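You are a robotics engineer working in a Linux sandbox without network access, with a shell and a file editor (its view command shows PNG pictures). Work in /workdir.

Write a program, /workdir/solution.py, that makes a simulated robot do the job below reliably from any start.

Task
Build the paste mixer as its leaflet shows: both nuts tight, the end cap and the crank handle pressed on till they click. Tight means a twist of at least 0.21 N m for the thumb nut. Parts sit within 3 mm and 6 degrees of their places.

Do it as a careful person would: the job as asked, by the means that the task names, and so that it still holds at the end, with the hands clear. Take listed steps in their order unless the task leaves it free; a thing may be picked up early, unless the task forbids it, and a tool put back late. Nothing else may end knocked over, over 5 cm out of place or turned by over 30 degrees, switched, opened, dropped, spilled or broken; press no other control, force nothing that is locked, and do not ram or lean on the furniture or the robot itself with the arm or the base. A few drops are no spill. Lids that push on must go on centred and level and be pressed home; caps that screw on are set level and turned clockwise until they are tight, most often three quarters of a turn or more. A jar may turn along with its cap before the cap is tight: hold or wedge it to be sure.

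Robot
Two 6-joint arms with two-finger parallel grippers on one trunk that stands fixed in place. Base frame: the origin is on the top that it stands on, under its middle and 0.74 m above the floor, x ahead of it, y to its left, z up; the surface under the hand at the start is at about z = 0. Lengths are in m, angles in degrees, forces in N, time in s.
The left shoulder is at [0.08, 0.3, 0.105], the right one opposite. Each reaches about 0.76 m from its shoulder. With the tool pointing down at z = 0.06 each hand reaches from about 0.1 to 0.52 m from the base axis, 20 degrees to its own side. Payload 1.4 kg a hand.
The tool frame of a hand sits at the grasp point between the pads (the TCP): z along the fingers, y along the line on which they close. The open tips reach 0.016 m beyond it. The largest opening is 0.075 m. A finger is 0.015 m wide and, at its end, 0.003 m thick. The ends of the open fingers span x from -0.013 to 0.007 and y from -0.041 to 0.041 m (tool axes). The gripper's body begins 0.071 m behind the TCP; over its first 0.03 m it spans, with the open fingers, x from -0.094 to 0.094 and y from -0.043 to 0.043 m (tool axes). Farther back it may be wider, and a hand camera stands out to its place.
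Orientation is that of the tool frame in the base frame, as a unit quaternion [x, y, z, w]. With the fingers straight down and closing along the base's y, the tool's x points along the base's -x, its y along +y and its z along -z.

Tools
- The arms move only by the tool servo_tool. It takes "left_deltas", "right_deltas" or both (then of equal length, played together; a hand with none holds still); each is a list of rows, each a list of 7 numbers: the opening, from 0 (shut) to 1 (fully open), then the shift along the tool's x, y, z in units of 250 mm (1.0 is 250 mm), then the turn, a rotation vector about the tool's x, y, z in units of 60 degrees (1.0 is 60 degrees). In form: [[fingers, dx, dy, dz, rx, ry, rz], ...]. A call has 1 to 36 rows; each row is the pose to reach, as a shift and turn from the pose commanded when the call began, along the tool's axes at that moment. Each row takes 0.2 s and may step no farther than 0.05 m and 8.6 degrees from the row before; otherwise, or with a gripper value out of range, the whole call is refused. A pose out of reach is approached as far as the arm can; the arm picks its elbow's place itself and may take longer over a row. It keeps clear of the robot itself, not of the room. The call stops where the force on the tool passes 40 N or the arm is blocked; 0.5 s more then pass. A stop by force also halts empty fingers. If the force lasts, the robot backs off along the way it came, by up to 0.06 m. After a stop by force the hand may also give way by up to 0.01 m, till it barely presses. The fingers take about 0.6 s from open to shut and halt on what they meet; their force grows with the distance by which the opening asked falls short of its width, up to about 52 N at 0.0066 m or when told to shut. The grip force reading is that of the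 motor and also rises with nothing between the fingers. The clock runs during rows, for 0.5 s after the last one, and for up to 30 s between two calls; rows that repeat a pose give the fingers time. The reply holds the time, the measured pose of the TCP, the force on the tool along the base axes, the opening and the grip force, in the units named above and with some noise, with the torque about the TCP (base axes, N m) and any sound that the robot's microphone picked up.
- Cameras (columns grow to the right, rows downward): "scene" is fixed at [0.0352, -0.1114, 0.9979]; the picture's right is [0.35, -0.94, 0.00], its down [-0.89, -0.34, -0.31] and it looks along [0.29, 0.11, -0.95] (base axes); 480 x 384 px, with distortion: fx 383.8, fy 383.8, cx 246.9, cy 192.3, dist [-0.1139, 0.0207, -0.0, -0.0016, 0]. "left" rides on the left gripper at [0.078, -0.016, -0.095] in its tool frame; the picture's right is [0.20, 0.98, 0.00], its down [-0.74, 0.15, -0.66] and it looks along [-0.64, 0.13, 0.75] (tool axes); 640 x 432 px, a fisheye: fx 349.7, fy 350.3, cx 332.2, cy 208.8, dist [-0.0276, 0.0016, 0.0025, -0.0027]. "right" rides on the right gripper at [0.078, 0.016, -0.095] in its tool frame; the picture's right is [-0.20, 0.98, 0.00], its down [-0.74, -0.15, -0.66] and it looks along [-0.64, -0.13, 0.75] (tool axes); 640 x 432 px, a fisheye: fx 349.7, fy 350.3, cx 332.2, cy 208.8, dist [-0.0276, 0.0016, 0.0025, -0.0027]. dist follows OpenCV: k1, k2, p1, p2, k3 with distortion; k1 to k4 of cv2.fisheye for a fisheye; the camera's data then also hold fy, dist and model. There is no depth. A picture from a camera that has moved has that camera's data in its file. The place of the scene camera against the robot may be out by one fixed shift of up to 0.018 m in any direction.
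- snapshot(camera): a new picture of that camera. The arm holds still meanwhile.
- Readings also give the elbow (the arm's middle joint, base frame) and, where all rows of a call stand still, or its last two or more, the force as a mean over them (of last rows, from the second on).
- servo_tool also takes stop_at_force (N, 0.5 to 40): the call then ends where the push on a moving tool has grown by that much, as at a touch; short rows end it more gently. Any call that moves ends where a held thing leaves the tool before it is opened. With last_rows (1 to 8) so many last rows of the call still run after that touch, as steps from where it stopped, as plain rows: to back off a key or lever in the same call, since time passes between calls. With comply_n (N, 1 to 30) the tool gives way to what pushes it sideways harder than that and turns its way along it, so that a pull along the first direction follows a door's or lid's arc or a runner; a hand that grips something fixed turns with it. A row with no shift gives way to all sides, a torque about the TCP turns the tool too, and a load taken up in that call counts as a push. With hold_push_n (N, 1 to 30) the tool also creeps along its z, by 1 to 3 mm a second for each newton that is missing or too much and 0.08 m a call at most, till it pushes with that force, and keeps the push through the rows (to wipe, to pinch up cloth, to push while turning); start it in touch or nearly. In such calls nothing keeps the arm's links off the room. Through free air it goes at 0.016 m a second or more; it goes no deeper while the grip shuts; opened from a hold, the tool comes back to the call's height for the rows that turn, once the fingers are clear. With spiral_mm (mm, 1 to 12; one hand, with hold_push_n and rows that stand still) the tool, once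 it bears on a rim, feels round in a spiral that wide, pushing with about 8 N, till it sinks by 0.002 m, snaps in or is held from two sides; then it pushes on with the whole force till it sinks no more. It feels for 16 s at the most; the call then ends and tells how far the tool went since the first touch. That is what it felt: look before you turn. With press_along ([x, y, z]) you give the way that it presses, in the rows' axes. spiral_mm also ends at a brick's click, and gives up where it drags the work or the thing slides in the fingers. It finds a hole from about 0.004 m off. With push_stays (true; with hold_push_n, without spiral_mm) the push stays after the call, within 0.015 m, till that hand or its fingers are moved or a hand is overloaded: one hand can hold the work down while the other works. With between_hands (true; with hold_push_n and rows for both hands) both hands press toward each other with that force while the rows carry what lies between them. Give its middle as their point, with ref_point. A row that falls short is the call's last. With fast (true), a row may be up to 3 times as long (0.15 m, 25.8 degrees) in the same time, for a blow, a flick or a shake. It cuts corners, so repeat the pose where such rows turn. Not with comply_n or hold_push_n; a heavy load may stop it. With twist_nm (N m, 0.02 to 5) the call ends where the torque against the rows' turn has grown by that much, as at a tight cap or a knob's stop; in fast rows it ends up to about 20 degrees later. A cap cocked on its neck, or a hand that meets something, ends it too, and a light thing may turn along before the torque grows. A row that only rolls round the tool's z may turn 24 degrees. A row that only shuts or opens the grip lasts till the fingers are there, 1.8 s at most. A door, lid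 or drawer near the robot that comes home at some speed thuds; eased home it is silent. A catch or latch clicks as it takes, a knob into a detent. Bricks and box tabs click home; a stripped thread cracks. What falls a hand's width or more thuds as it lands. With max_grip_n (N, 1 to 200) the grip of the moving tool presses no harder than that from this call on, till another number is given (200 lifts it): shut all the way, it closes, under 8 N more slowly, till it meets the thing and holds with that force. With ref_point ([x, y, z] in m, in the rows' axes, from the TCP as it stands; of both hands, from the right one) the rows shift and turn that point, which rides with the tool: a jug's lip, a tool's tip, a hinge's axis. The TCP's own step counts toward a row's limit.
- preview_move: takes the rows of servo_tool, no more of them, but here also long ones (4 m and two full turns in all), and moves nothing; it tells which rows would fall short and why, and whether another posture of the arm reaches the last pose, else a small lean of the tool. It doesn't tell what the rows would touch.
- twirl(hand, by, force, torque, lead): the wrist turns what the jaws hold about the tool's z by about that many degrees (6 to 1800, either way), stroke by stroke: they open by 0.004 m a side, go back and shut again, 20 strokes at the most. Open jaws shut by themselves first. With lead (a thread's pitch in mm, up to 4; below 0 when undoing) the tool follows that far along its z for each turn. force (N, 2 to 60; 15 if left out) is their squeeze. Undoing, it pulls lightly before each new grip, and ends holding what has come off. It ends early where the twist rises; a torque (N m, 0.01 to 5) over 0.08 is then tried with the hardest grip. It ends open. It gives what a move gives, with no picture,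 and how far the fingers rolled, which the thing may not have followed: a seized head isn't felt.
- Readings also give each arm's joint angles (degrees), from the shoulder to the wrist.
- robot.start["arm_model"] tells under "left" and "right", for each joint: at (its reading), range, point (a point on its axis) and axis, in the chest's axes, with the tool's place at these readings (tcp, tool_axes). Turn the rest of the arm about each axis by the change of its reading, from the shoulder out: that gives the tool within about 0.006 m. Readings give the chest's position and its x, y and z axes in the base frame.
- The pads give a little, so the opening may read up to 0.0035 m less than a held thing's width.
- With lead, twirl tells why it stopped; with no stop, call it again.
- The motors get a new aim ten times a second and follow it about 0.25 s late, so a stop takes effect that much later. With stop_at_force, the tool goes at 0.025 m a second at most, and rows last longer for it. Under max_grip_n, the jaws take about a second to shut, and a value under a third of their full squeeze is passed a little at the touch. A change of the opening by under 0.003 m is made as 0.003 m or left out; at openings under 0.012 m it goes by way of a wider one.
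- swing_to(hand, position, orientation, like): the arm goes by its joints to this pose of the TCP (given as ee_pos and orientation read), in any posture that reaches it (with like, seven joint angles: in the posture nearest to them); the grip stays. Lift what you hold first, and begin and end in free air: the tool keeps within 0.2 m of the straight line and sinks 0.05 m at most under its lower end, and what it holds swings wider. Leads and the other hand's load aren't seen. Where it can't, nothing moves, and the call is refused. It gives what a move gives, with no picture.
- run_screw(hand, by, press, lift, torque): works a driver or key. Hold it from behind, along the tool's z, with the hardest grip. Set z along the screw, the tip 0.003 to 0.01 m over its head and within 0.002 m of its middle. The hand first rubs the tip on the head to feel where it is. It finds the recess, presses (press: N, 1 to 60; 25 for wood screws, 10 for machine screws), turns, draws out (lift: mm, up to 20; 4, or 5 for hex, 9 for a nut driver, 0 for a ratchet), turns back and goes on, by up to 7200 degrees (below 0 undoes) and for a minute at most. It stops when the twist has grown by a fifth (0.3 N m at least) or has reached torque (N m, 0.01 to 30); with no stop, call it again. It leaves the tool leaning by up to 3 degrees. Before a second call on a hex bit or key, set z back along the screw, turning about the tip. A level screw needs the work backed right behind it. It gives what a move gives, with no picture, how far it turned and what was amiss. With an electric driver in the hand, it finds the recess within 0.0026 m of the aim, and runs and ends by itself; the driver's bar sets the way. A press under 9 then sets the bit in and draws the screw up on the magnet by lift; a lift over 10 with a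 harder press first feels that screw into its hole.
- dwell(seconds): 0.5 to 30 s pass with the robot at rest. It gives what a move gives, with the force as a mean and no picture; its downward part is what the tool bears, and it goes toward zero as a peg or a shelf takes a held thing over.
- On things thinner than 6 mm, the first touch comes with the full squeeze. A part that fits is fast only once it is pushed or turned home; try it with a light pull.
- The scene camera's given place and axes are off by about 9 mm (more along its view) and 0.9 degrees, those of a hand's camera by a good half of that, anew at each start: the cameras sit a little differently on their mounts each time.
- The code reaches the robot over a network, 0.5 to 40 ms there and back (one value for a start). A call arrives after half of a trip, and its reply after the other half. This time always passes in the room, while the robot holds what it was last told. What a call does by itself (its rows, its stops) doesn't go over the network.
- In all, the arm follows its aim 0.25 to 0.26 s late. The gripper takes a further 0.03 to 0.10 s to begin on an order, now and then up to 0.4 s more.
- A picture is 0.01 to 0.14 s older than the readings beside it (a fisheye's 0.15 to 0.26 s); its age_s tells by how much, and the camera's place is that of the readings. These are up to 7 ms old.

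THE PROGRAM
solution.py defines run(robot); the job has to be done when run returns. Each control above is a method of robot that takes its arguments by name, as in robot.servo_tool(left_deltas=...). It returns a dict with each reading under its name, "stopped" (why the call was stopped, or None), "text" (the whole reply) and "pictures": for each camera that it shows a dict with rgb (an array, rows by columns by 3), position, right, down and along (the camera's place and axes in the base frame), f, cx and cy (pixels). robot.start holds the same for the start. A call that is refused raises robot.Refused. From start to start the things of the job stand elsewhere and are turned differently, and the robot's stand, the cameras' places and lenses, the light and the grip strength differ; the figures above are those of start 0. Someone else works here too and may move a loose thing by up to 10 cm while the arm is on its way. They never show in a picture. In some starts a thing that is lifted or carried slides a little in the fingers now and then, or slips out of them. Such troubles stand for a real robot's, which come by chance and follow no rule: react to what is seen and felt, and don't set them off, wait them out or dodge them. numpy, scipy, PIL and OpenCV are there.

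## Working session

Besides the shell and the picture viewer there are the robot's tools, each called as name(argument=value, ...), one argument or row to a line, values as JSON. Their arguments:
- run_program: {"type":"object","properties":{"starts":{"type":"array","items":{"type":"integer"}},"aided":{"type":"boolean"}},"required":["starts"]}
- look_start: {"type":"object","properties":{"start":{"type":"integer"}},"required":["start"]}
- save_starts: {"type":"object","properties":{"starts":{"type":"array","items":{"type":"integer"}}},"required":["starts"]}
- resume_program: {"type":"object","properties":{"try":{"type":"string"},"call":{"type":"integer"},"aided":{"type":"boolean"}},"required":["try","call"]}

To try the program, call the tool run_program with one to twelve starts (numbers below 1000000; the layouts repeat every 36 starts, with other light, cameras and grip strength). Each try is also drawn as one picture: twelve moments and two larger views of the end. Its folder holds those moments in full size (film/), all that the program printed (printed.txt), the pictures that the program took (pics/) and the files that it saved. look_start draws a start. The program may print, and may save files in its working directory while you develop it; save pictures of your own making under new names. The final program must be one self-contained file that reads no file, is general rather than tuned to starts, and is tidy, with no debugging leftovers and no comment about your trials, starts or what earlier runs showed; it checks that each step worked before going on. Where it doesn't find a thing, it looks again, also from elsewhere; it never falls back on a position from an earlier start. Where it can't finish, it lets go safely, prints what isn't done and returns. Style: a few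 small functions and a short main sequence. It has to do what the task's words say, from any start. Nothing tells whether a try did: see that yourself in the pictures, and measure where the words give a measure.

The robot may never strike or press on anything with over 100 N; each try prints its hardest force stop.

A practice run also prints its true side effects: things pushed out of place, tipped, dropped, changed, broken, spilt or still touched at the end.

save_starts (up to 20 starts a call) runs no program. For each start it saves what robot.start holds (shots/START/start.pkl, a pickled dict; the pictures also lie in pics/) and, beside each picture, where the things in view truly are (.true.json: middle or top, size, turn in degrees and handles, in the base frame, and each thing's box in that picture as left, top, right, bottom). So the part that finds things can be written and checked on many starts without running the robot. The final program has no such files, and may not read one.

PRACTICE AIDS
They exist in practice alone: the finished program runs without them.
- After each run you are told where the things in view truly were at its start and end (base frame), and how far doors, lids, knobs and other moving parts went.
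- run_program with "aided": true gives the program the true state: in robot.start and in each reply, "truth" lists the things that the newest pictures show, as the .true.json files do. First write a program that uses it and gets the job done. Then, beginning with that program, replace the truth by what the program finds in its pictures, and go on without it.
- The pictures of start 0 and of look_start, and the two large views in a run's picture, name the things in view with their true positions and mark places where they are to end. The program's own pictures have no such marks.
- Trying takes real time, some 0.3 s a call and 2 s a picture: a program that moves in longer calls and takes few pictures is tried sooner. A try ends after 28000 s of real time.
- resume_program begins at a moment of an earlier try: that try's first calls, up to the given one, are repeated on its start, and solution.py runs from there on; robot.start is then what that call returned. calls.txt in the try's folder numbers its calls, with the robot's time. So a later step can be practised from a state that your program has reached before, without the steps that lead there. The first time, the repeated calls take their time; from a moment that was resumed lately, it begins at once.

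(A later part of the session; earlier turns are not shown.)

```bash
cd /workdir; cat src/80_skills.py
```

```text
# ---------------------------------------------------------------- handling

TIGHT = 0.33
TWISTS = {"small gear": [0, -5, 5, -12, 12, -21, 21, -31, 31, -41, 41], "crank": [0, -3, 3, -7, 7, -14, 14, -22, 22]}


class Seat:
    """Where a part belongs on another one (mm), how far it slides down to there, and how many turns of it fit."""

    def __init__(self, parent, x, z, depth, ways=24, phase=0):
        self.parent, self.depth, self.ways, self.part = parent, depth * MM, ways, None
        self.local, self.clicks = pose([x * MM, 0, z * MM], turn(2, phase * DEG)), parent.world.clicks

    @property
    def pose(self):
        return self.parent.pose @ self.local

    @property
    def clicked(self):
        return self.parent.world.clicks > self.clicks

    def turns(self):
        return self.pose @ spin(np.arange(self.ways) * 2 * np.pi / self.ways)

    def offset(self, part):
        return (inv(self.pose) @ part.pose)[:3, 3]

    def hand(self, part, height, twist=0.0):
        """The hand's pose that holds the part so high above the seat."""
        return self.pose @ rise(height) @ spin(twist) @ inv(part.local)


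def approach(arm, part, held):
    """Brings the open fingers round the part, looking at it on the way down."""
    arm.other.park()
    arm.opening = (GRIPS[part.name][0] + 11) * MM
    arm.travel(arm.reading_for(rise(40 * MM) @ part.pose @ held))
    for height, doubt, least in ((35 * MM, 3, 0.4), (12 * MM, 1, 0.2)):
        arm.glide(rise(height) @ part.pose @ held)
        arm.expect_at(rise(height) @ part.pose @ held)
        look(arm)
        part.loosen(spread([doubt, doubt, 0], [0, 0, doubt * (part.name not in ROUND or lies(part.pose))]), pose(part.centre))
        share = match(arm.view, part, 0.4)[0]
        note("  seen %.2f" % share)  #DEV
        if share < least and not part.trusted:
            arm.lift(40 * MM - height)
            find(part)
            raise Setback("the %s was not where it had been seen" % part.name)
        if part.name in GEARS:
            sight_square(arm.view, part)
    arm.settle(rise(2 * MM) @ part.pose @ held, 1.0 * MM)
    arm.glide(part.pose @ held)
    arm.expect_at(part.pose @ held)
    look(arm)
    match(arm.view, part)


def pick(arm, part, held):
    """Grips the part, which the pads draw to their middle, and lifts it."""
    approach(arm, part, held)
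    grip = part.pose @ held
    expected = inv(grip) @ part.pose
    part.attach(arm.hand)
    arm.load, part.fitted, part.trusted = part, False, False
    arm.glide(opening=0, max_grip_n=200)
    note("gripped", part.name, "width %.1f" % (arm.width / MM), "off", show(expected @ inv(part.local))[:3], err(part))  #DEV
    part.loosen(spread([1, 3, 1], [2, 2, 2]), arm.pads)
    part.tie(arm.hand, arm.hand.pose @ expected, spread([99, 0.5, 99], [3, 99, 9]), arm.pads)
    if part.name == "bowl":
        part.local = expected
    arm.lift(40 * MM)
    check_load(arm)


def check_load(arm):
    """Checks that the part is still in the fingers and looks how. Returns how well the mixer matched."""
    part = arm.load
    before = part.local  #DEV
    mixer = look(arm)
    if arm.empty:
        raise Setback("the %s is not in the fingers" % part.name)
    part.loosen(spread(0.2, 0.4), arm.pads)
    share = 1 if part.name == "bowl" else track(arm.view, [part], {part: spread([3, 0.3, 3], [1, 8, 1])}, arm.pads)
    note("  held %.2f" % share, show(pose(-PAD) @ part.local @ inv(before) @ pose(PAD)), "w %.1f mixer %.2f" % (arm.width / MM, mixer), err(part))  #DEV
    if share < 0.3 or arm.width > (GRIPS[part.name][0] + 3) * MM:
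        raise Setback("the %s sits badly in the fingers" % part.name)
    return mixer


def line_up(arm, part, seat):
    """Brings the held part just above the mouth of its seat."""
    if part.name == "beater":
        edgewise = arm.width > 8.4 * MM
        part.recast(part.pose @ spin(wrapped(heading(part.local[1]) + edgewise * np.pi / 4, np.pi / 2)))
    goal = best_carry(arm, part, None, seat.turns(), seat.depth, inv(part.local))[2]
    if goal is None:
        raise Setback("the %s cannot reach its place in this grip" % part.name)
    seat.local = inv(seat.parent.pose) @ goal
    arm.travel(arm.reading_for(seat.hand(part, seat.depth + 10 * MM)))
    for height, within in ((6 * MM, 1.2 * MM), (3 * MM, 0.6 * MM)):
        arm.glide(seat.hand(part, seat.depth + height))
        if check_load(arm) < 0.25:
            find_mixer(arm)
            raise Setback("the mixer was not where it had been seen")
        if seat.parent.name not in FRAMEWORK:
            seat.parent.loosen(spread([0.3, 0.3, 0], 0.3))
            track(arm.view, [seat.parent], {seat.parent: spread([1.5, 1.5, 0.3], [2, 2, 4 * (seat.parent.name not in ROUND)])})
            note("  parent %.2f" % match(arm.view, seat.parent, 9)[0], show(seat.parent.local), err(seat.parent))  #DEV
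        arm.settle(seat.hand(part, seat.depth + height), within)


def sink(arm, part, seat, twist):
    """Lowers the held part till it bears on something, and returns its height above the seat."""
    while True:
        goal = max(seat.offset(part)[2] - 8 * MM, -6 * MM)
        arm.glide(seat.hand(part, goal, twist), pace=3.5 * MM)
        height = seat.offset(part)[2]
        if height - goal > 5.5 * MM or height < 0 or arm.empty:
            note("  sunk", seat.offset(part) / MM, "twist %.0f" % (twist / DEG), arm.reply[arm.side + "_force"], err(part))  #DEV
            return height


def rub(arm, part, seat, twist):
    """Slides the held part to and fro on what it bears on, from corner to corner, till it drops."""
    start, force = seat.offset(part), 1.2
    T = seat.hand(part, start[2] - MM, twist)
    for angle in np.radians([45, 233, 37, 135, 323, 127, 280, 80, 190, 0]):
        arm.glide(arm.leaning(T, seat.pose[:3, :3] @ turn(2, angle) @ [force, 0, -2]), pace=4 * MM)
        note("   rub", show(inv(seat.pose) @ part.pose))  #DEV
        shift = seat.offset(part) - start
        if shift[2] < -2 * MM:
            return True
        force = min(force * (1.25 if norm(shift) < 3 * MM else 0.8), 2.5)
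    return False


def ease_down(arm, part, seat, floor):
    """Lowers the held part onto its seat; where it catches, it is rubbed about, then lifted and tried afresh."""
    low_catch = part.name in ("cover", "beater", "bowl")
    for tries, twist in enumerate(np.radians(TWISTS.get(part.name, [0, 0, 0, 0]))):
        if tries:
            height = seat.offset(part)[2]
            above = max(height, seat.depth * (height > seat.depth - 6 * MM)) + 3.5 * MM
            T = seat.hand(part, above, twist)
            if slack(arm.reading_for(T)) < 0 or arm.room(T, laden=False) < -MM:
                continue
            arm.lead = np.zeros(6)
            arm.lift(above - height + MM)
            part.loosen(spread([1, 0.2, 1], [1, 3, 1]), arm.pads)
            check_load(arm)
            arm.settle(seat.hand(part, above, twist), 0.8 * MM)
        while sink(arm, part, seat, twist) > floor + min(2.5 + tries, 4 if low_catch else 6) * MM and not arm.empty:
            if not rub(arm, part, seat, twist):
                break
        else:
            return
    raise Setback("the %s does not go down" % part.name)


def let_go(arm):
    part = arm.load
    arm.lead = np.zeros(6)
    arm.glide(arm.hand.pose)
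    part.attach(arm.world)
    arm.load = None
    arm.lift(35 * MM, opening=(GRIPS[part.name][0] + 7) * MM)


def set_down(arm, T):
    """Puts the held part on the table."""
    part = arm.load
    arm.travel(arm.reading_for(rise(30 * MM) @ T @ inv(part.local)))
    for height in range(12, -7, -3):
        arm.glide(rise(height * MM) @ T @ inv(part.local))
        if (part.pose - T)[2, 3] > (height + 4) * MM:
            break
    let_go(arm)
    lay(part, T, 3, 5)
    match(arm.snap(), part)


def put_aside(arm, part):
    for rest in RESTS[part.name]:
        rolls = rest @ spin(np.arange(12 if lies(rest) else 1) * np.pi / 6)
        stop = best_carry(arm, part, None, resting_places(part, rolls, 400), 30 * MM, inv(part.local))[2]
        if stop is not None:
            return set_down(arm, stop)
    raise Setback("there is nowhere to put the " + part.name)


def insert(part, seat, floor=0.0):
    """Takes the part to its seat, by way of the table if need be. Returns the arm, its fingers still shut."""
    for _ in range(4):
        arm, held, goal, stop = plan_carry(part, seat.turns(), seat.depth)
        pick(arm, part, held)
        if not stop:
            try:
                line_up(arm, part, seat)
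                ease_down(arm, part, seat, floor)
            except Setback:
                dropped_onto_seat = arm.empty and norm(seat.offset(part)[:2]) < 5 * MM
                if not dropped_onto_seat:
                    raise
            return arm
        set_down(arm, goal)
    raise Setback("the %s cannot be brought to its place" % part.name)


def confirm(arm, part, seat, floor=0.0):
    """Looks whether the part sits on its seat, or so high above it at most."""
    part.attach(seat.parent)
    part.local = rise(min(floor - seat.offset(part)[2], 0)) @ part.local
    part.loosen(spread(0.5, 0.5))
    jolt = spread([1.5, 1.5, 3], [2, 2, 4 * (part.name not in ROUND)])
    look(arm)
    share = track(arm.view, [part], {part: jolt})
    if share < 0.45:
        views = views_of(arm, pivot(part, part.pose)[:3, 3], 0.24, 3, [part])
        share = np.mean([track(view, [part], {part: 2 * jolt}) for view in views] or 0)
        arm.world.now()
    elif part.name in SQUARES:
        sight_square(arm.view, part)
    note("FITTED", part.name, "%.2f" % share, show(inv(seat.pose) @ part.pose), err(part))  #DEV
    if share < 0.35 and not part.fitted:
        find(part)
        raise Setback("the %s has not stayed in its place" % part.name)
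    if norm(seat.offset(part)) > floor + 8 * MM:
        raise Setback("the %s is not quite home" % part.name)
    if floor == 0:
        part.loosen(spread([0, 0, 0.5], [0.5, 0.5, 0]))
        part.tie(seat.parent, seat.pose, spread([0.6, 0.6, 0.2], [0.3, 0.3, 99]))
    part.fitted = True


def fit(part, seat, floor=0.0):
    arm = insert(part, seat, floor)
    let_go(arm)
    confirm(arm, part, seat, floor)


def fit_bowl(bowl, seat):
    """The ring leaves the bowl too much play, so it is set down lightly in the middle and checked from above."""
    arm = insert(bowl, seat)
    arm.settle(seat.hand(bowl, 2.5 * MM), 0.5 * MM)
    arm.glide(seat.hand(bowl, -0.5 * MM))
    note("   down", seat.offset(bowl) / MM, err(bowl))  #DEV
    let_go(arm)
    confirm(arm, bowl, seat)


def fit_crank(crank, seat):
    """Leaves the crank over the post, which bears it when the handle is pressed on."""
    arm = insert(crank, seat)
    angle = heading((inv(crank.pose) @ crank.world.all("base")[0].pose)[:3, 0])
    arm.glide(rise(MM) @ crank.pose @ spin(angle) @ inv(crank.local))
    seat.parent.local = seat.parent.local @ spin(heading((inv(seat.pose) @ crank.pose)[:3, 0]))
    let_go(arm)
    confirm(arm, crank, seat)


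def spin_down(arm, nut, seat, held):
    """Spins the nut down in a grip that slips once it bears. Returns the twist that reads while it runs free."""
    drags = []
    for count in range(170 // (len(held) - 1)):
        stroke = seat.pose @ rise(np.clip(seat.offset(nut)[2], 0, 8 * MM)) @ held
        if count % 4 == 0:
            arm.settle(stroke[0], 1.5 * MM)
            look(arm)
            nut.loosen(spread([0.2, 0.2, 2], 0))
            match(arm.view, nut)
        arm.glide(*stroke[1:], opening=0, max_grip_n=30, fast=True)
        drags.append(arm.reply[arm.side + "_moment"][2])
        arm.glide(*stroke[-2::-1], opening=44 * MM, fast=True)
        if drags[-1] > min(np.median(drags), 0.1) + 0.15 and seat.offset(nut)[2] < 4.5 * MM:
            break
    note("  drags", drags, seat.offset(nut) / MM, err(nut))  #DEV
    return min(np.percentile(drags, 30), 0.12)


def tighten(arm, seat, held, free):
    """Turns the nut on slowly in a firm grip. Tells whether its twist has become enough."""
    for _ in range(12):
        arm.glide(seat.pose @ held, opening=44 * MM)
        twists = [free]
        for angle in np.radians(np.arange(4, 41, 4)):
            arm.glide(seat.pose @ spin(-angle) @ held, opening=0, max_grip_n=200)
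            twists.append(arm.reply[arm.side + "_moment"][2])
            note("  tighten %.2f" % twists[-1], (inverse(arm.aim) - arm.reading)[3:] / DEG, [t["yaw"] for t in D.truth if t["name"] == "thumb nut"])  #DEV
            if np.mean(twists[-2:]) - free > TIGHT:
                return True
    return False


def screw_on(nut, seat):
    if not nut.fitted:
        fit(nut, seat, 9 * MM)
    arm, held = plan_stroke(nut, seat)
    arm.other.park()
    arm.opening = 44 * MM
    arm.travel(arm.reading_for(seat.pose @ rise(35 * MM) @ held[0]))
    tight = tighten(arm, seat, held[len(held) // 2 - 1], spin_down(arm, nut, seat, held))
    arm.glide(arm.hand.pose, rise(35 * MM) @ arm.hand.pose, opening=44 * MM)
    if not tight:
        raise Setback("the nut does not get tight")
    confirm(arm, nut, seat)


def bear_down(arm, seat):
    """Presses straight down, harder and harder, till something clicks or the hand slips."""
    T = arm.hand.pose
    for force in range(3, 40, 3):
        sunk = np.clip((arm.hand.pose - T)[2, 3], -10 * MM, 0)
        stopped = arm.glide(arm.leaning(rise(sunk) @ T, -force * UP), pace=4 * MM)
        shift = (arm.hand.pose - T)[:3, 3]
        note("  press", force, shift / MM, arm.reply[arm.side + "_force"], [(t["centre"][2], t["yaw"], t["tilt"]) for t in D.truth if t["name"] in ("crank arm", "crank handle", "end cap")])  #DEV
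        if stopped or seat.clicked or norm(shift * [2, 2, 1]) > 20 * MM:
            break
    arm.glide(arm.hand.pose)


def press_on(part, seat):
    """Starts the part on its pin, then presses it home with the shut fingers."""
    if not part.fitted:
        fit(part, seat, 3 * MM)
    if not seat.clicked:
        arm, T = plan_press(part)
        arm.other.park()
        arm.travel(arm.reading_for(rise(20 * MM) @ T))
        arm.glide(rise(8 * MM) @ T, opening=0)
        arm.settle(rise(4 * MM) @ T, 0.8 * MM)
        arm.glide(T)
        bear_down(arm, seat)
        arm.glide(rise(20 * MM) @ T)
        arm.glide(opening=30 * MM)
        part.fitted = seat.clicked
        confirm(arm, part, seat, 3 * MM)
        if not seat.clicked:
            arm.blocked.append(T)
            raise Setback("the %s has not clicked" % part.name)
```

```bash
cd /workdir; cat src/90_main.py src/60_motion.py
```

```text
# ---------------------------------------------------------------- the job

def steps(world):
    """The leaflet: each part, how it goes on, and where."""
    base, deck, drive, crank = (world.all(name)[0] for name in ("base", "deck", "drive gear", "crank"))
    for x in (-POST, POST):
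        yield "long sleeve", fit, Seat(base, x, 16, 115)
    yield "bowl", fit_bowl, Seat(base, 0, 16, 10)
    yield "deck", fit, Seat(base, 0, 72, 59, ways=1)
    yield "bush", fit, Seat(deck, PIN, 6, 20)
    for x, phase in ((-BEARING, 0), (BEARING, 15)):
        yield "beater", fit, Seat(deck, x, -50, 56, ways=12, phase=phase)
    yield "drive gear", fit, Seat(deck, PIN, 14, 12, ways=4)
    for beater in sorted(world.all("beater"), key=lambda body: norm(body.centre - drive.centre)):
        yield "small gear", fit, Seat(beater, 0, 64, 18.5, ways=4)
    for x in (-POST, POST):
        yield "short sleeve", fit, Seat(base, x, 78, 53)
    yield "cover", fit, Seat(base, 0, 108, 47, ways=1)
    for x in (-POST, POST):
        yield "nut", screw_on, Seat(base, x, 113, 18)
    drive.recast(max(drive.pose @ spin(np.arange(4) * np.pi / 2), key=lambda T: T[:3, 0] @ base.pose[:3, 0]))
    yield "crank", fit_crank, Seat(drive, 0, 49, 20, ways=1)
    yield "cap", press_on, Seat(drive, 0, 59, 10)
    yield "handle", press_on, Seat(crank, THROW, 10, 20)


def free_hands(world):
    """Puts down what a hand still holds, or looks for it if it has fallen."""
    for arm in world.arms:
        part = arm.load
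        if part and arm.empty:
            arm.load = None
            part.attach(world)
            find(part)
        elif part:
            put_aside(arm, part)
        elif not arm.opening:
            arm.glide(opening=44 * MM)


def persist(action, *arguments, tries=8):
    """Does something, afresh after each setback. Tells whether it got done."""
    for _ in range(tries):
        try:
            action(*arguments)
            return True
        except Setback as trouble:
            print("Setback:", trouble)
            note("SETBACK", trouble)  #DEV
    return False


def install(world, name, skill, seat):
    """One step of the leaflet, with the nearest loose part of its kind."""
    free_hands(world)
    if not seat.part:
        loose = [body for body in world.all(name) if not body.fitted]
        seat.part = min(loose, key=lambda body: (not body.known, norm(body.centre - seat.pose[:3, 3])))
    if not seat.part.known:
        find(seat.part)
    skill(seat.part, seat)


def withdraw(world):
    free_hands(world)
    for arm in world.arms:
        arm.park()


def assemble(world):
    """Returns what is left undone, if anything."""
    first = resume(world)  #DEV
    if first < 0 and not persist(survey, world, tries=1):
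        return "everything"
    for k, (name, skill, seat) in enumerate(steps(world)):
        if k < first: continue  #DEV
        checkpoint(world, k, name)  #DEV
        if not persist(install, world, name, skill, seat):
            return "the %s and all that follows it" % name
    return None


def run(robot):
    world = World()
    for side in ("left", "right"):
        Arm(world, robot, side)
    for name, solids in SHAPES.items():
        for _ in range(1 + (name in PAIRS)):
            Body(world, name, solids)
    undone = assemble(world)
    persist(withdraw, world)
    print("Not done: %s." % undone if undone else "The paste mixer is built.")
# ---------------------------------------------------------------- moving

WIDEST = 75 * MM
ROW_UNITS, ROW_LIMITS = spread(250, 60), np.array([45 * MM, 8.2 * DEG])


def hand_balls(width):
    """Balls (x, y, z, radius) that cover the hand with its camera, in the tool frame."""
    balls = [[x, y, -84 - x / 14, 24 - x / 42] for x in (-6, -32, -58, -84) for y in (-33, 0, 33)]
    balls += [[-44, 0, -125, 44], [86, 12, -105, 23], [86, -12, -105, 23]]
    balls += [[x, 0, -115, 18] for x in (10, 35, 60)]
    for z in (14.5, 10, 5, -1, -8, -16, -25, -35, -46, -58):
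        back, front, face, thick = (np.interp(z, FINGER[:, 0], column) for column in FINGER.T[1:])
        across = np.linspace(back + thick / 2, front - thick / 2, int((front - back) / max(5, 0.9 * thick)) + 1)
        balls += [[x, side * (width / MM / 2 + face + thick / 2), z, thick * 0.55] for x in across for side in (1, -1)]
    return np.array(balls) * MM


def arm_balls(q):
    """Centres of balls that cover the elbow, the wrist and the motor that stands out from it."""
    points, axes, _ = chain(q)
    return np.concatenate([points[..., 2:5, :], points[..., 4:, :] - [[0.04], [0.07]] * axes[..., 4:5, :]], -2)


def room(world, points, radii, ignore=()):
    """The least gap between each set of balls and the table or any body."""
    gaps = points[..., 2].copy()
    for body in world.bodies:
        if body.known and body not in ignore:
            local = moved(inv(body.pose), points)
            near = (np.abs(local - body.middle) - body.size / 2).max(-1) < radii + 20 * MM
            for solid in body.solids if near.any() else []:
                gaps[near] = np.minimum(gaps[near], solid.gap(local[near]))
    return np.minimum((gaps - radii).min(-1), 20 * MM)


def through(points):
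    """Closely spaced joint angles along straight legs."""
    legs = [np.linspace(a, b, int(norm((b - a) * [3, 3, 3, 2, 2, 1]) / (5 * DEG)) + 2)[1:] for a, b in zip(points, points[1:])]
    return np.vstack([points[0], *legs])


def thinned(path):
    """As few of the poses as the limits for one row allow."""
    kept = [path[0]]
    for here, beyond in zip(path[1:], path[2:]):
        if (norm(to_twist(inv(kept[-1]) @ beyond).reshape(2, 3), axis=1) > ROW_LIMITS).any():
            kept.append(here)
    return np.array(kept[1:] + [path[-1]])


class Arm(Rig):
    """Moves one arm. Poses are true ones, in the base frame; aim is the pose last commanded, as the motors read."""

    def __init__(self, world, robot, side):
        super().__init__(world, side)
        self.robot, self.opening, self.load, self.blocked = robot, WIDEST, None, []
        self.mirror = np.array([self.sign, 1, 1, 1, self.sign, self.sign])
        self.read(robot.start)
        self.aim, self.lead, self.adrift = forward(self.reading), np.zeros(6), False

    def read(self, reply):
        tool = pose(reply[self.side + "_ee_pos"], Rotation.from_quat(reply[self.side + "_orientation"]).as_matrix())
        self.reply, self.reading, self.width = reply, inverse(inv(self.root) @ tool), reply[self.side + "_grip_width"]
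        self.assume(self.reading, self.width)

    def ask(self, control, **arguments):
        try:
            reply = control(**arguments)
        except self.robot.Refused as refusal:
            raise Setback(str(refusal))
        self.world.clicks += any(sound in str(reply.get("heard")) for sound in ("snap", "click"))
        return reply

    def snap(self):
        """Pictures are a little older than the readings, so the arm comes to rest first."""
        self.read(self.ask(self.robot.dwell, seconds=0.5))
        self.view = View(self, self.ask(self.robot.snapshot, camera=self.side)["pictures"][self.side])
        return self.view

    def play(self, path, **options):
        """Sends poses as rows. Returns why the arm stopped early, if it did."""
        for poses in np.array_split(path, -(-len(path) // 36)):
            rows = np.c_[np.full(len(poses), self.opening / WIDEST), to_twist(inv(self.aim) @ poses) / ROW_UNITS]
            self.read(self.ask(self.robot.servo_tool, **{self.side + "_deltas": rows.tolist()}, **options))
            if self.reply["stopped"] or "out of reach" in self.reply["text"]:
                self.aim, self.adrift = forward(self.reading), True
                return self.reply["stopped"] or "out of reach"
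            self.aim = poses[-1]
        return None

    def follow(self, points, **options):
        return self.play(thinned(forward(through([inverse(self.aim), *points]))), **options)

    def room(self, T, width=None, ignore=(), laden=True):
        balls = hand_balls(max(self.width, self.opening) if width is None else width)
        if self.load and laden:
            points = moved(self.load.local, np.vstack([solid.points for solid in self.load.solids]))
            balls = np.vstack([balls, np.pad(points[::len(points) // 150 + 1], ((0, 0), (0, 1)))])
        joints = moved(self.foot.pose, arm_balls(inverse(inv(self.foot.pose) @ T)))
        points, radii = np.concatenate([moved(T, balls[:, :3]), joints], -2), np.r_[balls[:, 3], 60 * MM, [42 * MM] * 4]
        return room(self.world, points, radii, (self.hand, *self.fingers, self.load, *ignore))

    def route(self, goal):
        """Joint angles to pass on a free way to the goal; the detour grows until there is one."""
        start = inverse(self.aim)
        gaps = lambda q: np.minimum(self.room(self.pose_at(q)), 12 * MM + 0.2 * fold(q))
        ends = gaps(np.array([start, goal]))
        for detour in np.linspace(0, 1, 250) ** 0.7:
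            shares = np.array([[RANDOM.uniform(0, 0.4)], [RANDOM.uniform(0.6, 1)]])
            sideways = RANDOM.normal([0, -40, -10, 0, 0, 0], [15, 20, 25, 20, 15, 15], (2, 6)) * DEG
            points = [start, *np.clip(start + shares * (goal - start) + detour * sideways, LOW + DEG, HIGH - DEG), goal]
            path = through(points)
            places = forward(path)[:, :3, 3]
            away = norm(places[:, None] - places[[0, -1]], axis=2)
            if (gaps(path) > np.minimum((ends - MM + 0.15 * away).min(1), 12 * MM)).all():
                return points[1:]
        return None

    def travel(self, goal):
        self.lead = np.zeros(6)
        self.get_clear()
        way = self.route(goal)
        stopped = self.follow(way) if way else "no free way for the arm"
        if stopped:
            if not self.load:
                self.blocked.append(self.pose_at(goal))
            raise Setback(stopped)
        if self.adrift:
            T = self.root @ self.aim
            note("drift", show(inv(self.aim) @ forward(self.reading)))  #DEV
            self.read(self.ask(self.robot.swing_to, hand=self.side, like=self.reply[self.side + "_joint angles"],
                               position=T[:3, 3].tolist(), orientation=Rotation.from_matrix(T[:3, :3]).as_quat().tolist()))
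            note("after", show(inv(self.aim) @ forward(self.reading)))  #DEV
            self.adrift = False
        self.expect_at(self.pose_at(goal))

    def expect_at(self, T):
        """Backs off if the hand is farther from the pose than friction and its load account for."""
        allowed = 6 * MM + (1.8 if self.load else 0.6) * DEG * norm((T - self.root)[:3, 3])
        if self.adrift or norm((self.hand.pose - T)[:3, 3]) > allowed:
            self.lead = np.zeros(6)
            self.blocked.append(T)
            self.lift(5 * MM)
            raise Setback("something is in the arm's way")

    def glide(self, *poses, opening=None, pace=10 * MM, **options):
        """Sets the fingers, then moves the hand along straight lines through the poses, by so much a row at most."""
        path = [self.aim]
        if opening is not None:
            path, self.opening = 2 * path, min(opening, WIDEST)
        for T in poses:
            q = self.reading_for(T) + self.lead
            start, goal = path[-1], forward(np.clip(q, LOW, HIGH))
            if norm((goal - forward(q))[:3, 3]) > 6 * MM:
                raise Setback("the arm does not reach so far")
            twist = to_twist(inv(start) @ goal)
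            count = int(max(norm(twist[:3]) / pace, norm(twist[3:]) / ROW_LIMITS[1] / (3 if options.get("fast") else 1))) + 1
            path += list(start @ from_twist(np.outer(np.arange(1, count + 1) / count, twist)))
        return self.play(np.array(path[1:]), **options)

    def leaning(self, T, force):
        """The pose to make for, so that the hand exerts a force while something holds it at T."""
        q = self.reading_for(T)
        return self.pose_at(q + lead_for(q, force))

    def lift(self, height, **options):
        """Raises the hand by so much, or as far as the arm reaches."""
        poses = rise(np.linspace(0, height, 9)) @ self.hand.pose
        reached = np.cumprod(slack(self.reading_for(poses[1:])) > 0)
        self.glide(poses[reached.sum()], pace=15 * MM, **options)

    def get_clear(self):
        """Raises the hand, and what it holds, off the posts and out from between things."""
        heights = np.arange(0, 131, 10) * MM
        gaps = np.minimum(self.room(rise(heights) @ self.hand.pose), 12 * MM)
        passable = np.cumprod(gaps > min(gaps[0], 3 * MM) - 3 * MM)
        height = heights[np.where(passable, gaps - 0.01 * heights, -np.inf).argmax()]
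        if height:
            self.lift(height)

    def settle(self, T, within):
        """Goes to the pose and leads the command until friction leaves the hand close enough, seen from above."""
        for _ in range(7):
            self.glide(T)
            lag = norm((self.aim - forward(self.reading))[:3, 3])
            if norm((self.hand.pose - T)[:3, 3] * [1, 1, 0.4]) < within or lag > 6.5 * MM:
                break
            self.lead = np.clip(self.lead + 0.5 * (self.reading_for(T) - self.reading), -1.5 * DEG, 1.5 * DEG)

    def park(self):
        goal = np.radians([25, -40, 112, 84, 0, 0]) * self.mirror
        if norm(goal - self.reading) > 5 * DEG:
            self.travel(goal)

    @property
    def empty(self):
        return self.width < 1.8 * MM

    @property
    def pads(self):
        return self.hand.pose @ pose(PAD)

    @property
    def other(self):
        return next(arm for arm in self.world.arms if arm is not self)
```

```bash
cd /workdir; cat src/65_plan.py src/70_look.py
```

```text
# ---------------------------------------------------------------- choosing grips

TIPS = np.array([[7.3, 0, 15.7], [-3.8, 0, 15.7], [-16, 0, 2]]) * MM
GRIPS = {"long sleeve": (20, 41), "short sleeve": (20, 17), "bush": (18, 8.4), "drive gear": (18, 33),
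         "small gear": (20, 19.2), "nut": (29.5, 10.5), "cap": (18, 9.7), "beater": (13, 74), "handle": (29, 20),
         "crank": (22, 8.4), "deck": (54, 1), "cover": (44, 1), "bowl": (17, 47.5)}
WALL_ANGLE = 14
ENDWAYS = {"beater": (57, 11.7), "handle": (15, -1)}


def pointing(place, azimuth, tilt):
    """Hand poses with the pads at a place; the fingers lean from straight down toward the azimuth."""
    return pose(place, turn(2, azimuth) @ turn(1, -tilt) @ np.diag([-1.0, 1, -1])) @ pose(-PAD)


def grips(part, T):
    """Ways to hold the part where it rests at T, as hand poses in the part's frame."""
    width, height = np.array(GRIPS[part.name]) * MM
    tilts, around = np.radians(np.arange(-40, 61, 5))[:, None], np.radians(np.arange(0, 360, 15))
    if lies(T):
        along = heading(T[:3, 2]) + np.array([0, np.pi])
        rolls = T @ spin(np.radians([0, -20, 20])) @ inv(T)
        hands = (rolls[:, None, None] @ pointing(moved(T, height * UP)[0], along, tilts)).reshape(-1, 4, 4)
    elif part.name == "bowl":
        rims = T @ spin(around) @ pose([0, 55.5 * MM, height], turn(0, -WALL_ANGLE * DEG))
        hands = rims[:, None, None] @ pointing(0 * UP, np.array([0, np.pi]), tilts[6:15:2]) @ pose([6 * MM, 0, 11 * MM])
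    elif part.name in ("deck", "cover"):
        places = [[x * MM, 0, height + z * MM] for x in range(-45, 46, 15) for z in (0, 6)]
        hands = T @ pointing(np.array(places)[:, None, None], np.array([0, np.pi]), tilts[2:19:2])
    elif part.name == "crank":
        places = [[x * MM, 0, height] for x in (4, 4, 14, 14)] + len(around) * [[THROW * MM, 0, 22 * MM]]
        hands = T @ pointing(np.array(places), np.r_[0, np.pi, 0, np.pi, around], tilts[2:19:2])
    else:
        hands = T @ pointing(height * UP, around, tilts[2::2])
    hands = hands.reshape(-1, 4, 4)
    pad = moved(hands, PAD)[:, 0, 2]
    tip = moved(hands, TIPS)[..., 2].min(1)
    roll = np.abs(hands[:, 2, 1]) * lies(T)
    held = inv(T) @ rise(np.maximum(pad - 7.2 * MM, 1.2 * MM + roll * (width / 2 + 7 * MM)) - tip) @ hands
    if lies(T):
        balls = hand_balls(width)
        held = held[(part.solids[0].gap(moved(held, balls[:, :3])) > balls[:, 3] - MM).all(1)]
    if part.name in ENDWAYS:
        z, out = np.array(ENDWAYS[part.name]) * MM
        hands = pose([0, out, z], turn(0, -np.pi / 2)) @ pointing(0 * UP, np.array([0, np.pi]), 0)
        held = np.vstack([held, *(spin(around)[:, None] @ hands)])
    return held


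def poorness(part, T, held):
    """How ill each grip suits fitting the part: askew, far from its middle, or with no sight of the mixer."""
    place, sight = moved(held, PAD)[:, 0], held[:, 2, :3] @ [-0.64, 0, 0.75]
    cost = (np.arccos(-held[:, 2, 2].clip(-1, 1)) / (45 * DEG)) ** 2 + 6 * np.maximum(sight + 0.3, 0)
    if lies(T):
        cost += 10 * np.abs((T @ held)[:, 2, 1]) + 10 * np.abs(held[:, 2, 1])
    if part.name in ("deck", "cover"):
        cost += (place[:, 0] / (35 * MM)) ** 2 + place[:, 2] / (8 * MM)
    if part.name == "crank":
        cost += (place[:, 0] / (14 * MM)) ** 2
    return cost


def strain(arm, T, lifts):
    """How awkward it is for the arm to hold the hand at each pose and at the given heights above it."""
    q = arm.reading_for(rise(np.array(lifts))[:, None] @ T)
    spare = slack(q).min(0)
    cost = 0.5 * np.exp(-spare / (8 * DEG)) + ((q[0, :, 4:] / np.radians([60, 150])) ** 2).sum(1)
    return np.where(spare > DEG, cost + 8 * (spare < 4 * DEG) + np.exp(-fold(q).min(0) / (10 * MM)), np.inf)


def crowding(arm, T, width, ignore):
    """How close the hand comes to other things on its way down to each pose."""
    gap = arm.room(rise(np.array([3, 18, 38]) * MM)[:, None] @ T, width, (arm.other.hand, *arm.other.fingers, *ignore), False)
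    cost = 3 * np.exp(-gap / (3.5 * MM)).sum(0) + 8 * (gap.min(0) < 2.5 * MM)
    for blocked in arm.blocked if len(T) else []:
        cost += 8 * np.exp(-np.sum((to_twist(inv(blocked) @ T) / spread(50, 25)) ** 2, 1))
    return np.where(gap.min(0) > 0, cost, np.inf)


def best_carry(arm, part, T, goals, lift, held=None):
    """The cheapest way for an arm to take the part from T to one of the goals: cost, grip and goal."""
    width = GRIPS[part.name][0] * MM
    if held is None:
        held = grips(part, T)
        cost = poorness(part, T, held) + strain(arm, T @ held, [0, 40 * MM])
        good = np.argsort(cost)[:min(np.isfinite(cost).sum(), 200)]
        held, cost = held[good], cost[good] + crowding(arm, T @ held[good], width + 11 * MM, [part])
    else:
        held, cost = held[None], np.zeros(1)
    hands = (goals[:, None] @ held).reshape(-1, 4, 4)
    cost = np.tile(cost, len(goals)) + strain(arm, hands, [-10 * MM, lift + 10 * MM])
    order = np.argsort(cost)[:np.isfinite(cost).sum()]
    for batch in np.array_split(order[:900], range(60, min(len(order), 900), 60)):
        total = cost[batch] + crowding(arm, hands[batch], width + 7 * MM, [part])
        if np.isfinite(total).any():
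            goal, grip = divmod(batch[total.argmin()], len(held))
            return total.min(), held[grip], goals[goal]
    return np.inf, None, None


def resting_places(part, rests, count):
    """Poses for the part on bare table, well clear of everything else."""
    world = part.world
    free = cv2.distanceTransform(np.uint8(world.area & ~taken(part)), cv2.DIST_L2, 5) * CELL
    cells = np.argwhere((free > 35 * MM) & (np.abs(MAP_X[:, None] - 0.32) < 0.18) & (np.abs(MAP_Y - 0.05) < 0.5))
    cells = cells[RANDOM.integers(len(cells), size=10 * count)]
    places = pose(np.c_[MAP_X[cells[:, 0]], MAP_Y[cells[:, 1]], 0 * cells[:, 0]], turn(2, RANDOM.uniform(0, 7, len(cells))))
    places = places @ np.array(rests)[RANDOM.integers(len(rests), size=len(places))]
    cells = np.int32((moved(places, part.solids[0].points[::9])[..., :2] - [MAP_X[0], MAP_Y[0]]) / CELL)
    return places[free[cells[..., 0], cells[..., 1]].min(1) > 22 * MM][:count]


def plan_carry(part, goals, lift):
    """Arm, grip and goal for the next carry, and whether the goal is just a stop on the table."""
    arms, T = part.world.arms, part.pose
    plans = [(*best_carry(arm, part, T, goals, lift), arm, False) for arm in arms]
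    for k, stop in enumerate(resting_places(part, RESTS[part.name][:1 + lies(T)], 80)):
        if min(plan[0] for plan in plans) < 5 + k / 6:
            break
        stops = stop @ spin(np.arange(8 if part.name in ROUND and not lies(stop) else 1) * np.pi / 4)
        first = min(((*best_carry(arm, part, T, stops, 30 * MM), arm) for arm in arms), key=lambda plan: plan[0])
        if np.isfinite(first[0]):
            second = min(best_carry(arm, part, stop, goals, lift)[0] for arm in arms)
            plans.append((0.4 * first[0] + min(second, 30) + 2, *first[1:], True))
    cost, held, goal, arm, stop = min(plans, key=lambda plan: plan[0])
    note("plan", part.name, arm.side, "cost %.1f" % cost, "stop" if stop else "", len(plans), "tilt", None if held is None else round(np.arccos(-held[2, 2]) / DEG))  #DEV
    if not np.isfinite(cost):
        find(part)
        raise Setback("no grip reaches the " + part.name)
    return arm, held, goal, stop


def plan_stroke(nut, seat):
    """The arm and the hand poses, about the upright nut, of the best clockwise stroke."""
    plans = []
    for arm in nut.world.arms:
        for tilt in range(0, 51, 5):
            held = pointing(11.5 * MM * UP, np.radians(np.arange(360, -360, -10)), tilt * DEG)
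            cost = strain(arm, seat.pose @ held, [0, 35 * MM]) + crowding(arm, seat.pose @ held, 46 * MM, [nut]) / 4
            cost[1:][np.abs(np.diff(arm.reading_for(seat.pose @ held)[:, 5])) > 1] = np.inf
            for count in range(5, 22, 2):
                means = np.lib.stride_tricks.sliding_window_view(cost, count).mean(1)
                plans.append((means.min() + (tilt / 30) ** 2 + 50 / count, arm, held[means.argmin():][:count:2]))
    cost, arm, held = min(plans, key=lambda plan: plan[0])
    note("stroke", arm.side, "cost %.1f" % cost, "tilt", round(np.arccos(-held[0, 2, 2]) / DEG), "degrees", 20 * len(held) - 20)  #DEV
    if not np.isfinite(cost):
        raise Setback("no hand can turn the nut")
    return arm, held


def plan_press(part):
    """The arm and the hand pose that best set the shut fingertips on top of the part."""
    top = moved(part.pose, part.size[2] * UP)[0]
    if part.name == "handle":
        top -= 4 * MM * part.parent.pose[:3, 0]
    hands = pointing(top, np.radians(np.arange(0, 360, 15)), np.radians(np.arange(10, 51, 5))[:, None]).reshape(-1, 4, 4)
    hands[:, :3, 3] += top - moved(hands, TIPS[0])[:, 0]
    plans = []
    for arm in part.world.arms:
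        cost = strain(arm, hands, [-15 * MM, 25 * MM]) + crowding(arm, hands, 30 * MM, [part])
        cost += [(norm(lead_for(q, 25 * UP)[3:]) / (6 * DEG)) ** 2 for q in arm.reading_for(hands)]
        plans.append((cost.min(), arm, hands[cost.argmin()]))
    cost, arm, T = min(plans, key=lambda plan: plan[0])
    note("press", arm.side, "cost %.1f" % cost, "tilt", round(np.arccos(-T[2, 2]) / DEG), lead_for(arm.reading_for(T), -25 * UP) / DEG)  #DEV
    if not np.isfinite(cost):
        raise Setback("no hand can press the " + part.name)
    return arm, T
# ---------------------------------------------------------------- looking

SWEEP = ([(yaw, -35, 108, 84, 0, 0) for yaw in (25, 0, -25, -50)]
         + [(yaw, -25, 100, 84, 25, -90) for yaw in (-25, 5, 35, 65, 95)]
         + [(yaw, 12, 70, 80, -25, 90) for yaw in (20, 0, -20, -40, -60)]
         + [(yaw, -15, 95, 84, -20, 100) for yaw in (-65, -90)])


def sweep(arm, earlier=()):
    """Pictures of the whole table from high above, but for those taken earlier."""
    views = []
    arm.other.park()
    arm.opening = 20 * MM
    for degrees in SWEEP:
        goal = np.radians(degrees) * arm.mirror
        fresh = all(view.arm is not arm or norm(view.reading - goal) > 10 * DEG for view in earlier)
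        if fresh and arm.room(arm.pose_at(goal)) > 19 * MM:
            arm.travel(goal)
            views.append(arm.snap())
    arm.park()
    return views


def sight_fingers(arm):
    """Finds how the camera sits on the hand, from the fingers against the wall."""
    arm.follow([np.radians([0, 5, 70, 75, 0, 0]), np.radians([-10, -40, 90, 50, 0, 0]) * arm.mirror])
    for opening in (75, 50, 28):
        arm.glide(opening=opening * MM)
        view = arm.snap()
        shares = [match(view, finger)[0] for finger in arm.fingers]
        note("fingers", np.round(shares, 2))  #DEV
    arm.park()


def add_obstacle(world, solids, T=np.eye(4)):
    obstacle = Body(world, "obstacle", solids, known=True)
    obstacle.local = T
    return obstacle


def landmark(body, views, doubt, near=None):
    """Finds a large thing that lies across in front of the robot."""
    for T in [T for T in guesses(body, views, near) if abs(T[0, 0]) < 0.6][:3]:
        saved = body.world.saved()
        lay(body, T @ spin(np.pi * (T[1, 0] > 0)), doubt, 5)
        shares = [match(view, body)[0] for view in best_views(body, views, 20)]
        note(body.name, np.round(shares, 2))  #DEV
        if np.median(shares[:8]) > 0.6:
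            return
        body.world.restore(saved)
    raise Setback("the %s is nowhere to be seen" % body.name)


def side_wall(views, nearest):
    """How far to the left the dark line runs where table and wall meet."""
    strip = cv2.GaussianBlur(top_view(views, 0)[np.abs(MAP_X - 0.35) < 0.2, :, 0], (0, 0), 2)
    profile = np.median(cv2.erode(strip, np.ones((1, 5))), 0)
    return max(nearest, MAP_Y[np.where(np.abs(MAP_Y - nearest - 0.1) < 0.1, profile, np.inf).argmin()])


def map_clutter(world, views):
    """Notes whatever else of wood or copper stands about."""
    plan = top_view(views, 12 * MM)
    brown = np.uint8((likeness(plan[..., 1:], (tone(WOOD) - tone(GREY))[1:]) > 0.75) & ~taken(world.arms[0].hand))
    tall = cv2.morphologyEx(brown, cv2.MORPH_OPEN, np.ones((13, 13)))
    for mask, height in ((tall, 100), (brown & ~cv2.dilate(tall, np.ones((9, 9))), 12)):
        for contour in cv2.findContours(mask, cv2.RETR_EXTERNAL, cv2.CHAIN_APPROX_SIMPLE)[0]:
            if np.ptp(contour, axis=0).max() * CELL > 45 * MM:
                add_obstacle(world, [Solid(GLOSS, [0, height], (contour[:, 0, ::-1] * CELL + [MAP_X[0], MAP_Y[0]]) / MM)])


def survey(world):
    """Calibrates both arms on the mixer's base, then finds the walls and the parts."""
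    add_obstacle(world, [lathe(GLOSS, [0, 60, 61, 600], [120, 120, 76, 76])])
    wall = add_obstacle(world, WALL, pose([0.3, 0.5, 0]) @ spin(np.pi / 2))
    for arm in world.arms:
        add_obstacle(world, [Solid(GLOSS, [0, 20], box(76, 204)), Solid(GLOSS, [20, 160], disc(100))], rise(-0.105) @ arm.root)
        sight_fingers(arm)
    views = [view for arm in world.arms for view in sweep(arm)]
    base, leaflet = world.all("base")[0], world.all("leaflet")[0]
    landmark(base, views, 15)
    base.fitted = True
    landmark(leaflet, views, 30, base.centre + [0.3, 0, 0])
    left = side_wall(views, leaflet.centre[1] + 0.5)
    wall.local[1, 3], world.area = left - 0.01, (MAP_Y < left - 0.03) & (MAP_Y > left - 1.13)
    add_obstacle(world, WALL, pose([leaflet.centre[0] + 0.1, 0, 0]))
    world.now()
    views += sweep(world.arms[0], views)
    twins = world.all("cap") + world.all("bush")
    for body in world.bodies:
        if not body.known and body not in twins:
            locate(body, views)
    tell_apart(twins, views)
    map_clutter(world, views)
    world.now()


def look(arm):
    """Takes a picture and matches the mixer, which may have been nudged. Returns the matched share."""
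    mixer = [body for body in arm.world.bodies if body.name in FRAMEWORK and body.fitted]
    view = arm.snap()
    in_sight = sum(Outline(view, body).length for body in mixer) > 200
    jolts = {mixer[0]: spread([2, 2, 0], [0, 0, 1]), arm.hand: spread([2, 2, 1], 0.6)}
    share = track(view, mixer, jolts, enough=0.5 * in_sight)
    return share if in_sight else 1.0


def viewpoints(arm, place, distance, steepest=10, flattest=60):
    """Joint angles from which the camera has a free sight of a place, the nearest first."""
    count = 3000
    T = pointing(0 * UP, RANDOM.uniform(-np.pi, np.pi, count), RANDOM.uniform(-35, 45, count) * DEG)
    T = T @ spin(RANDOM.uniform(-50, 50, count) * DEG, 0)
    eye, spot = np.moveaxis(moved(T @ arm.camera.local, np.array([0 * UP, distance * unit(np.array([0, -0.27, 1]))])), 1, 0)
    T[:, :3, 3] += place - spot
    q, slope = arm.reading_for(T), np.arccos((eye - spot)[:, 2] / distance) / DEG
    good = np.flatnonzero((slack(q) > 3 * DEG) & (fold(q) > 0) & (slope > steepest) & (slope < flattest))[:150]
    good = good[arm.room(T[good]) > 15 * MM]
    good = good[np.argsort(norm(q[good] - arm.reading, axis=1))]
    return q[good], (place + eye - spot)[good]


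def views_of(arm, place, distance, count, ignore=(), **slopes):
    """Pictures of a place from different sides."""
    views, (options, eyes) = [], viewpoints(arm, place, distance, **slopes)
    while len(views) < count and len(options):
        apart = 0.0
        if backdrop(arm.world, eyes[0], 0.9 * place + 0.1 * eyes[:1], (arm.hand, *arm.fingers, *ignore))[0][0]:
            arm.other.park()
            arm.travel(options[0])
            views.append(arm.snap())
            apart = 0.5 * distance
        others = norm(eyes - eyes[0], axis=1) > apart
        options, eyes = options[others], eyes[others]
    return views


def find_mixer(arm):
    base = arm.world.all("base")[0]
    views = views_of(arm, base.centre * [1, 1, 0], 0.36, 4, arm.world.bodies, flattest=45)
    try:
        landmark(base, views, 15, base.centre)
    finally:
        arm.world.now()


def find(part):
    """Looks for a part that is not where it was thought: near that place, behind the stand, then all over."""
    world, before = part.world, part.centre
    places = [before * [1, 1, 0]] if norm(before[:2]) > 50 * MM else []
    places += [stand.centre * [1, 1, 0] + [0.07, 0, 0] for stand in world.all("stand") if stand.known]
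    part.known = part.fitted = False
    for place in places:
        arm = world.arms[int(place[1] < 0)]
        arm.other.park()
        views = views_of(arm, place + 20 * MM * UP, 0.26, 3, flattest=40)
        if views and locate(part, views, place):
            break
    else:
        locate(part, [view for arm in world.arms for view in sweep(arm)])
    world.now()
    if not part.known:
        raise Setback("the %s is nowhere to be seen" % part.name)
    part.trusted = norm(part.centre - before) < 6 * MM
```

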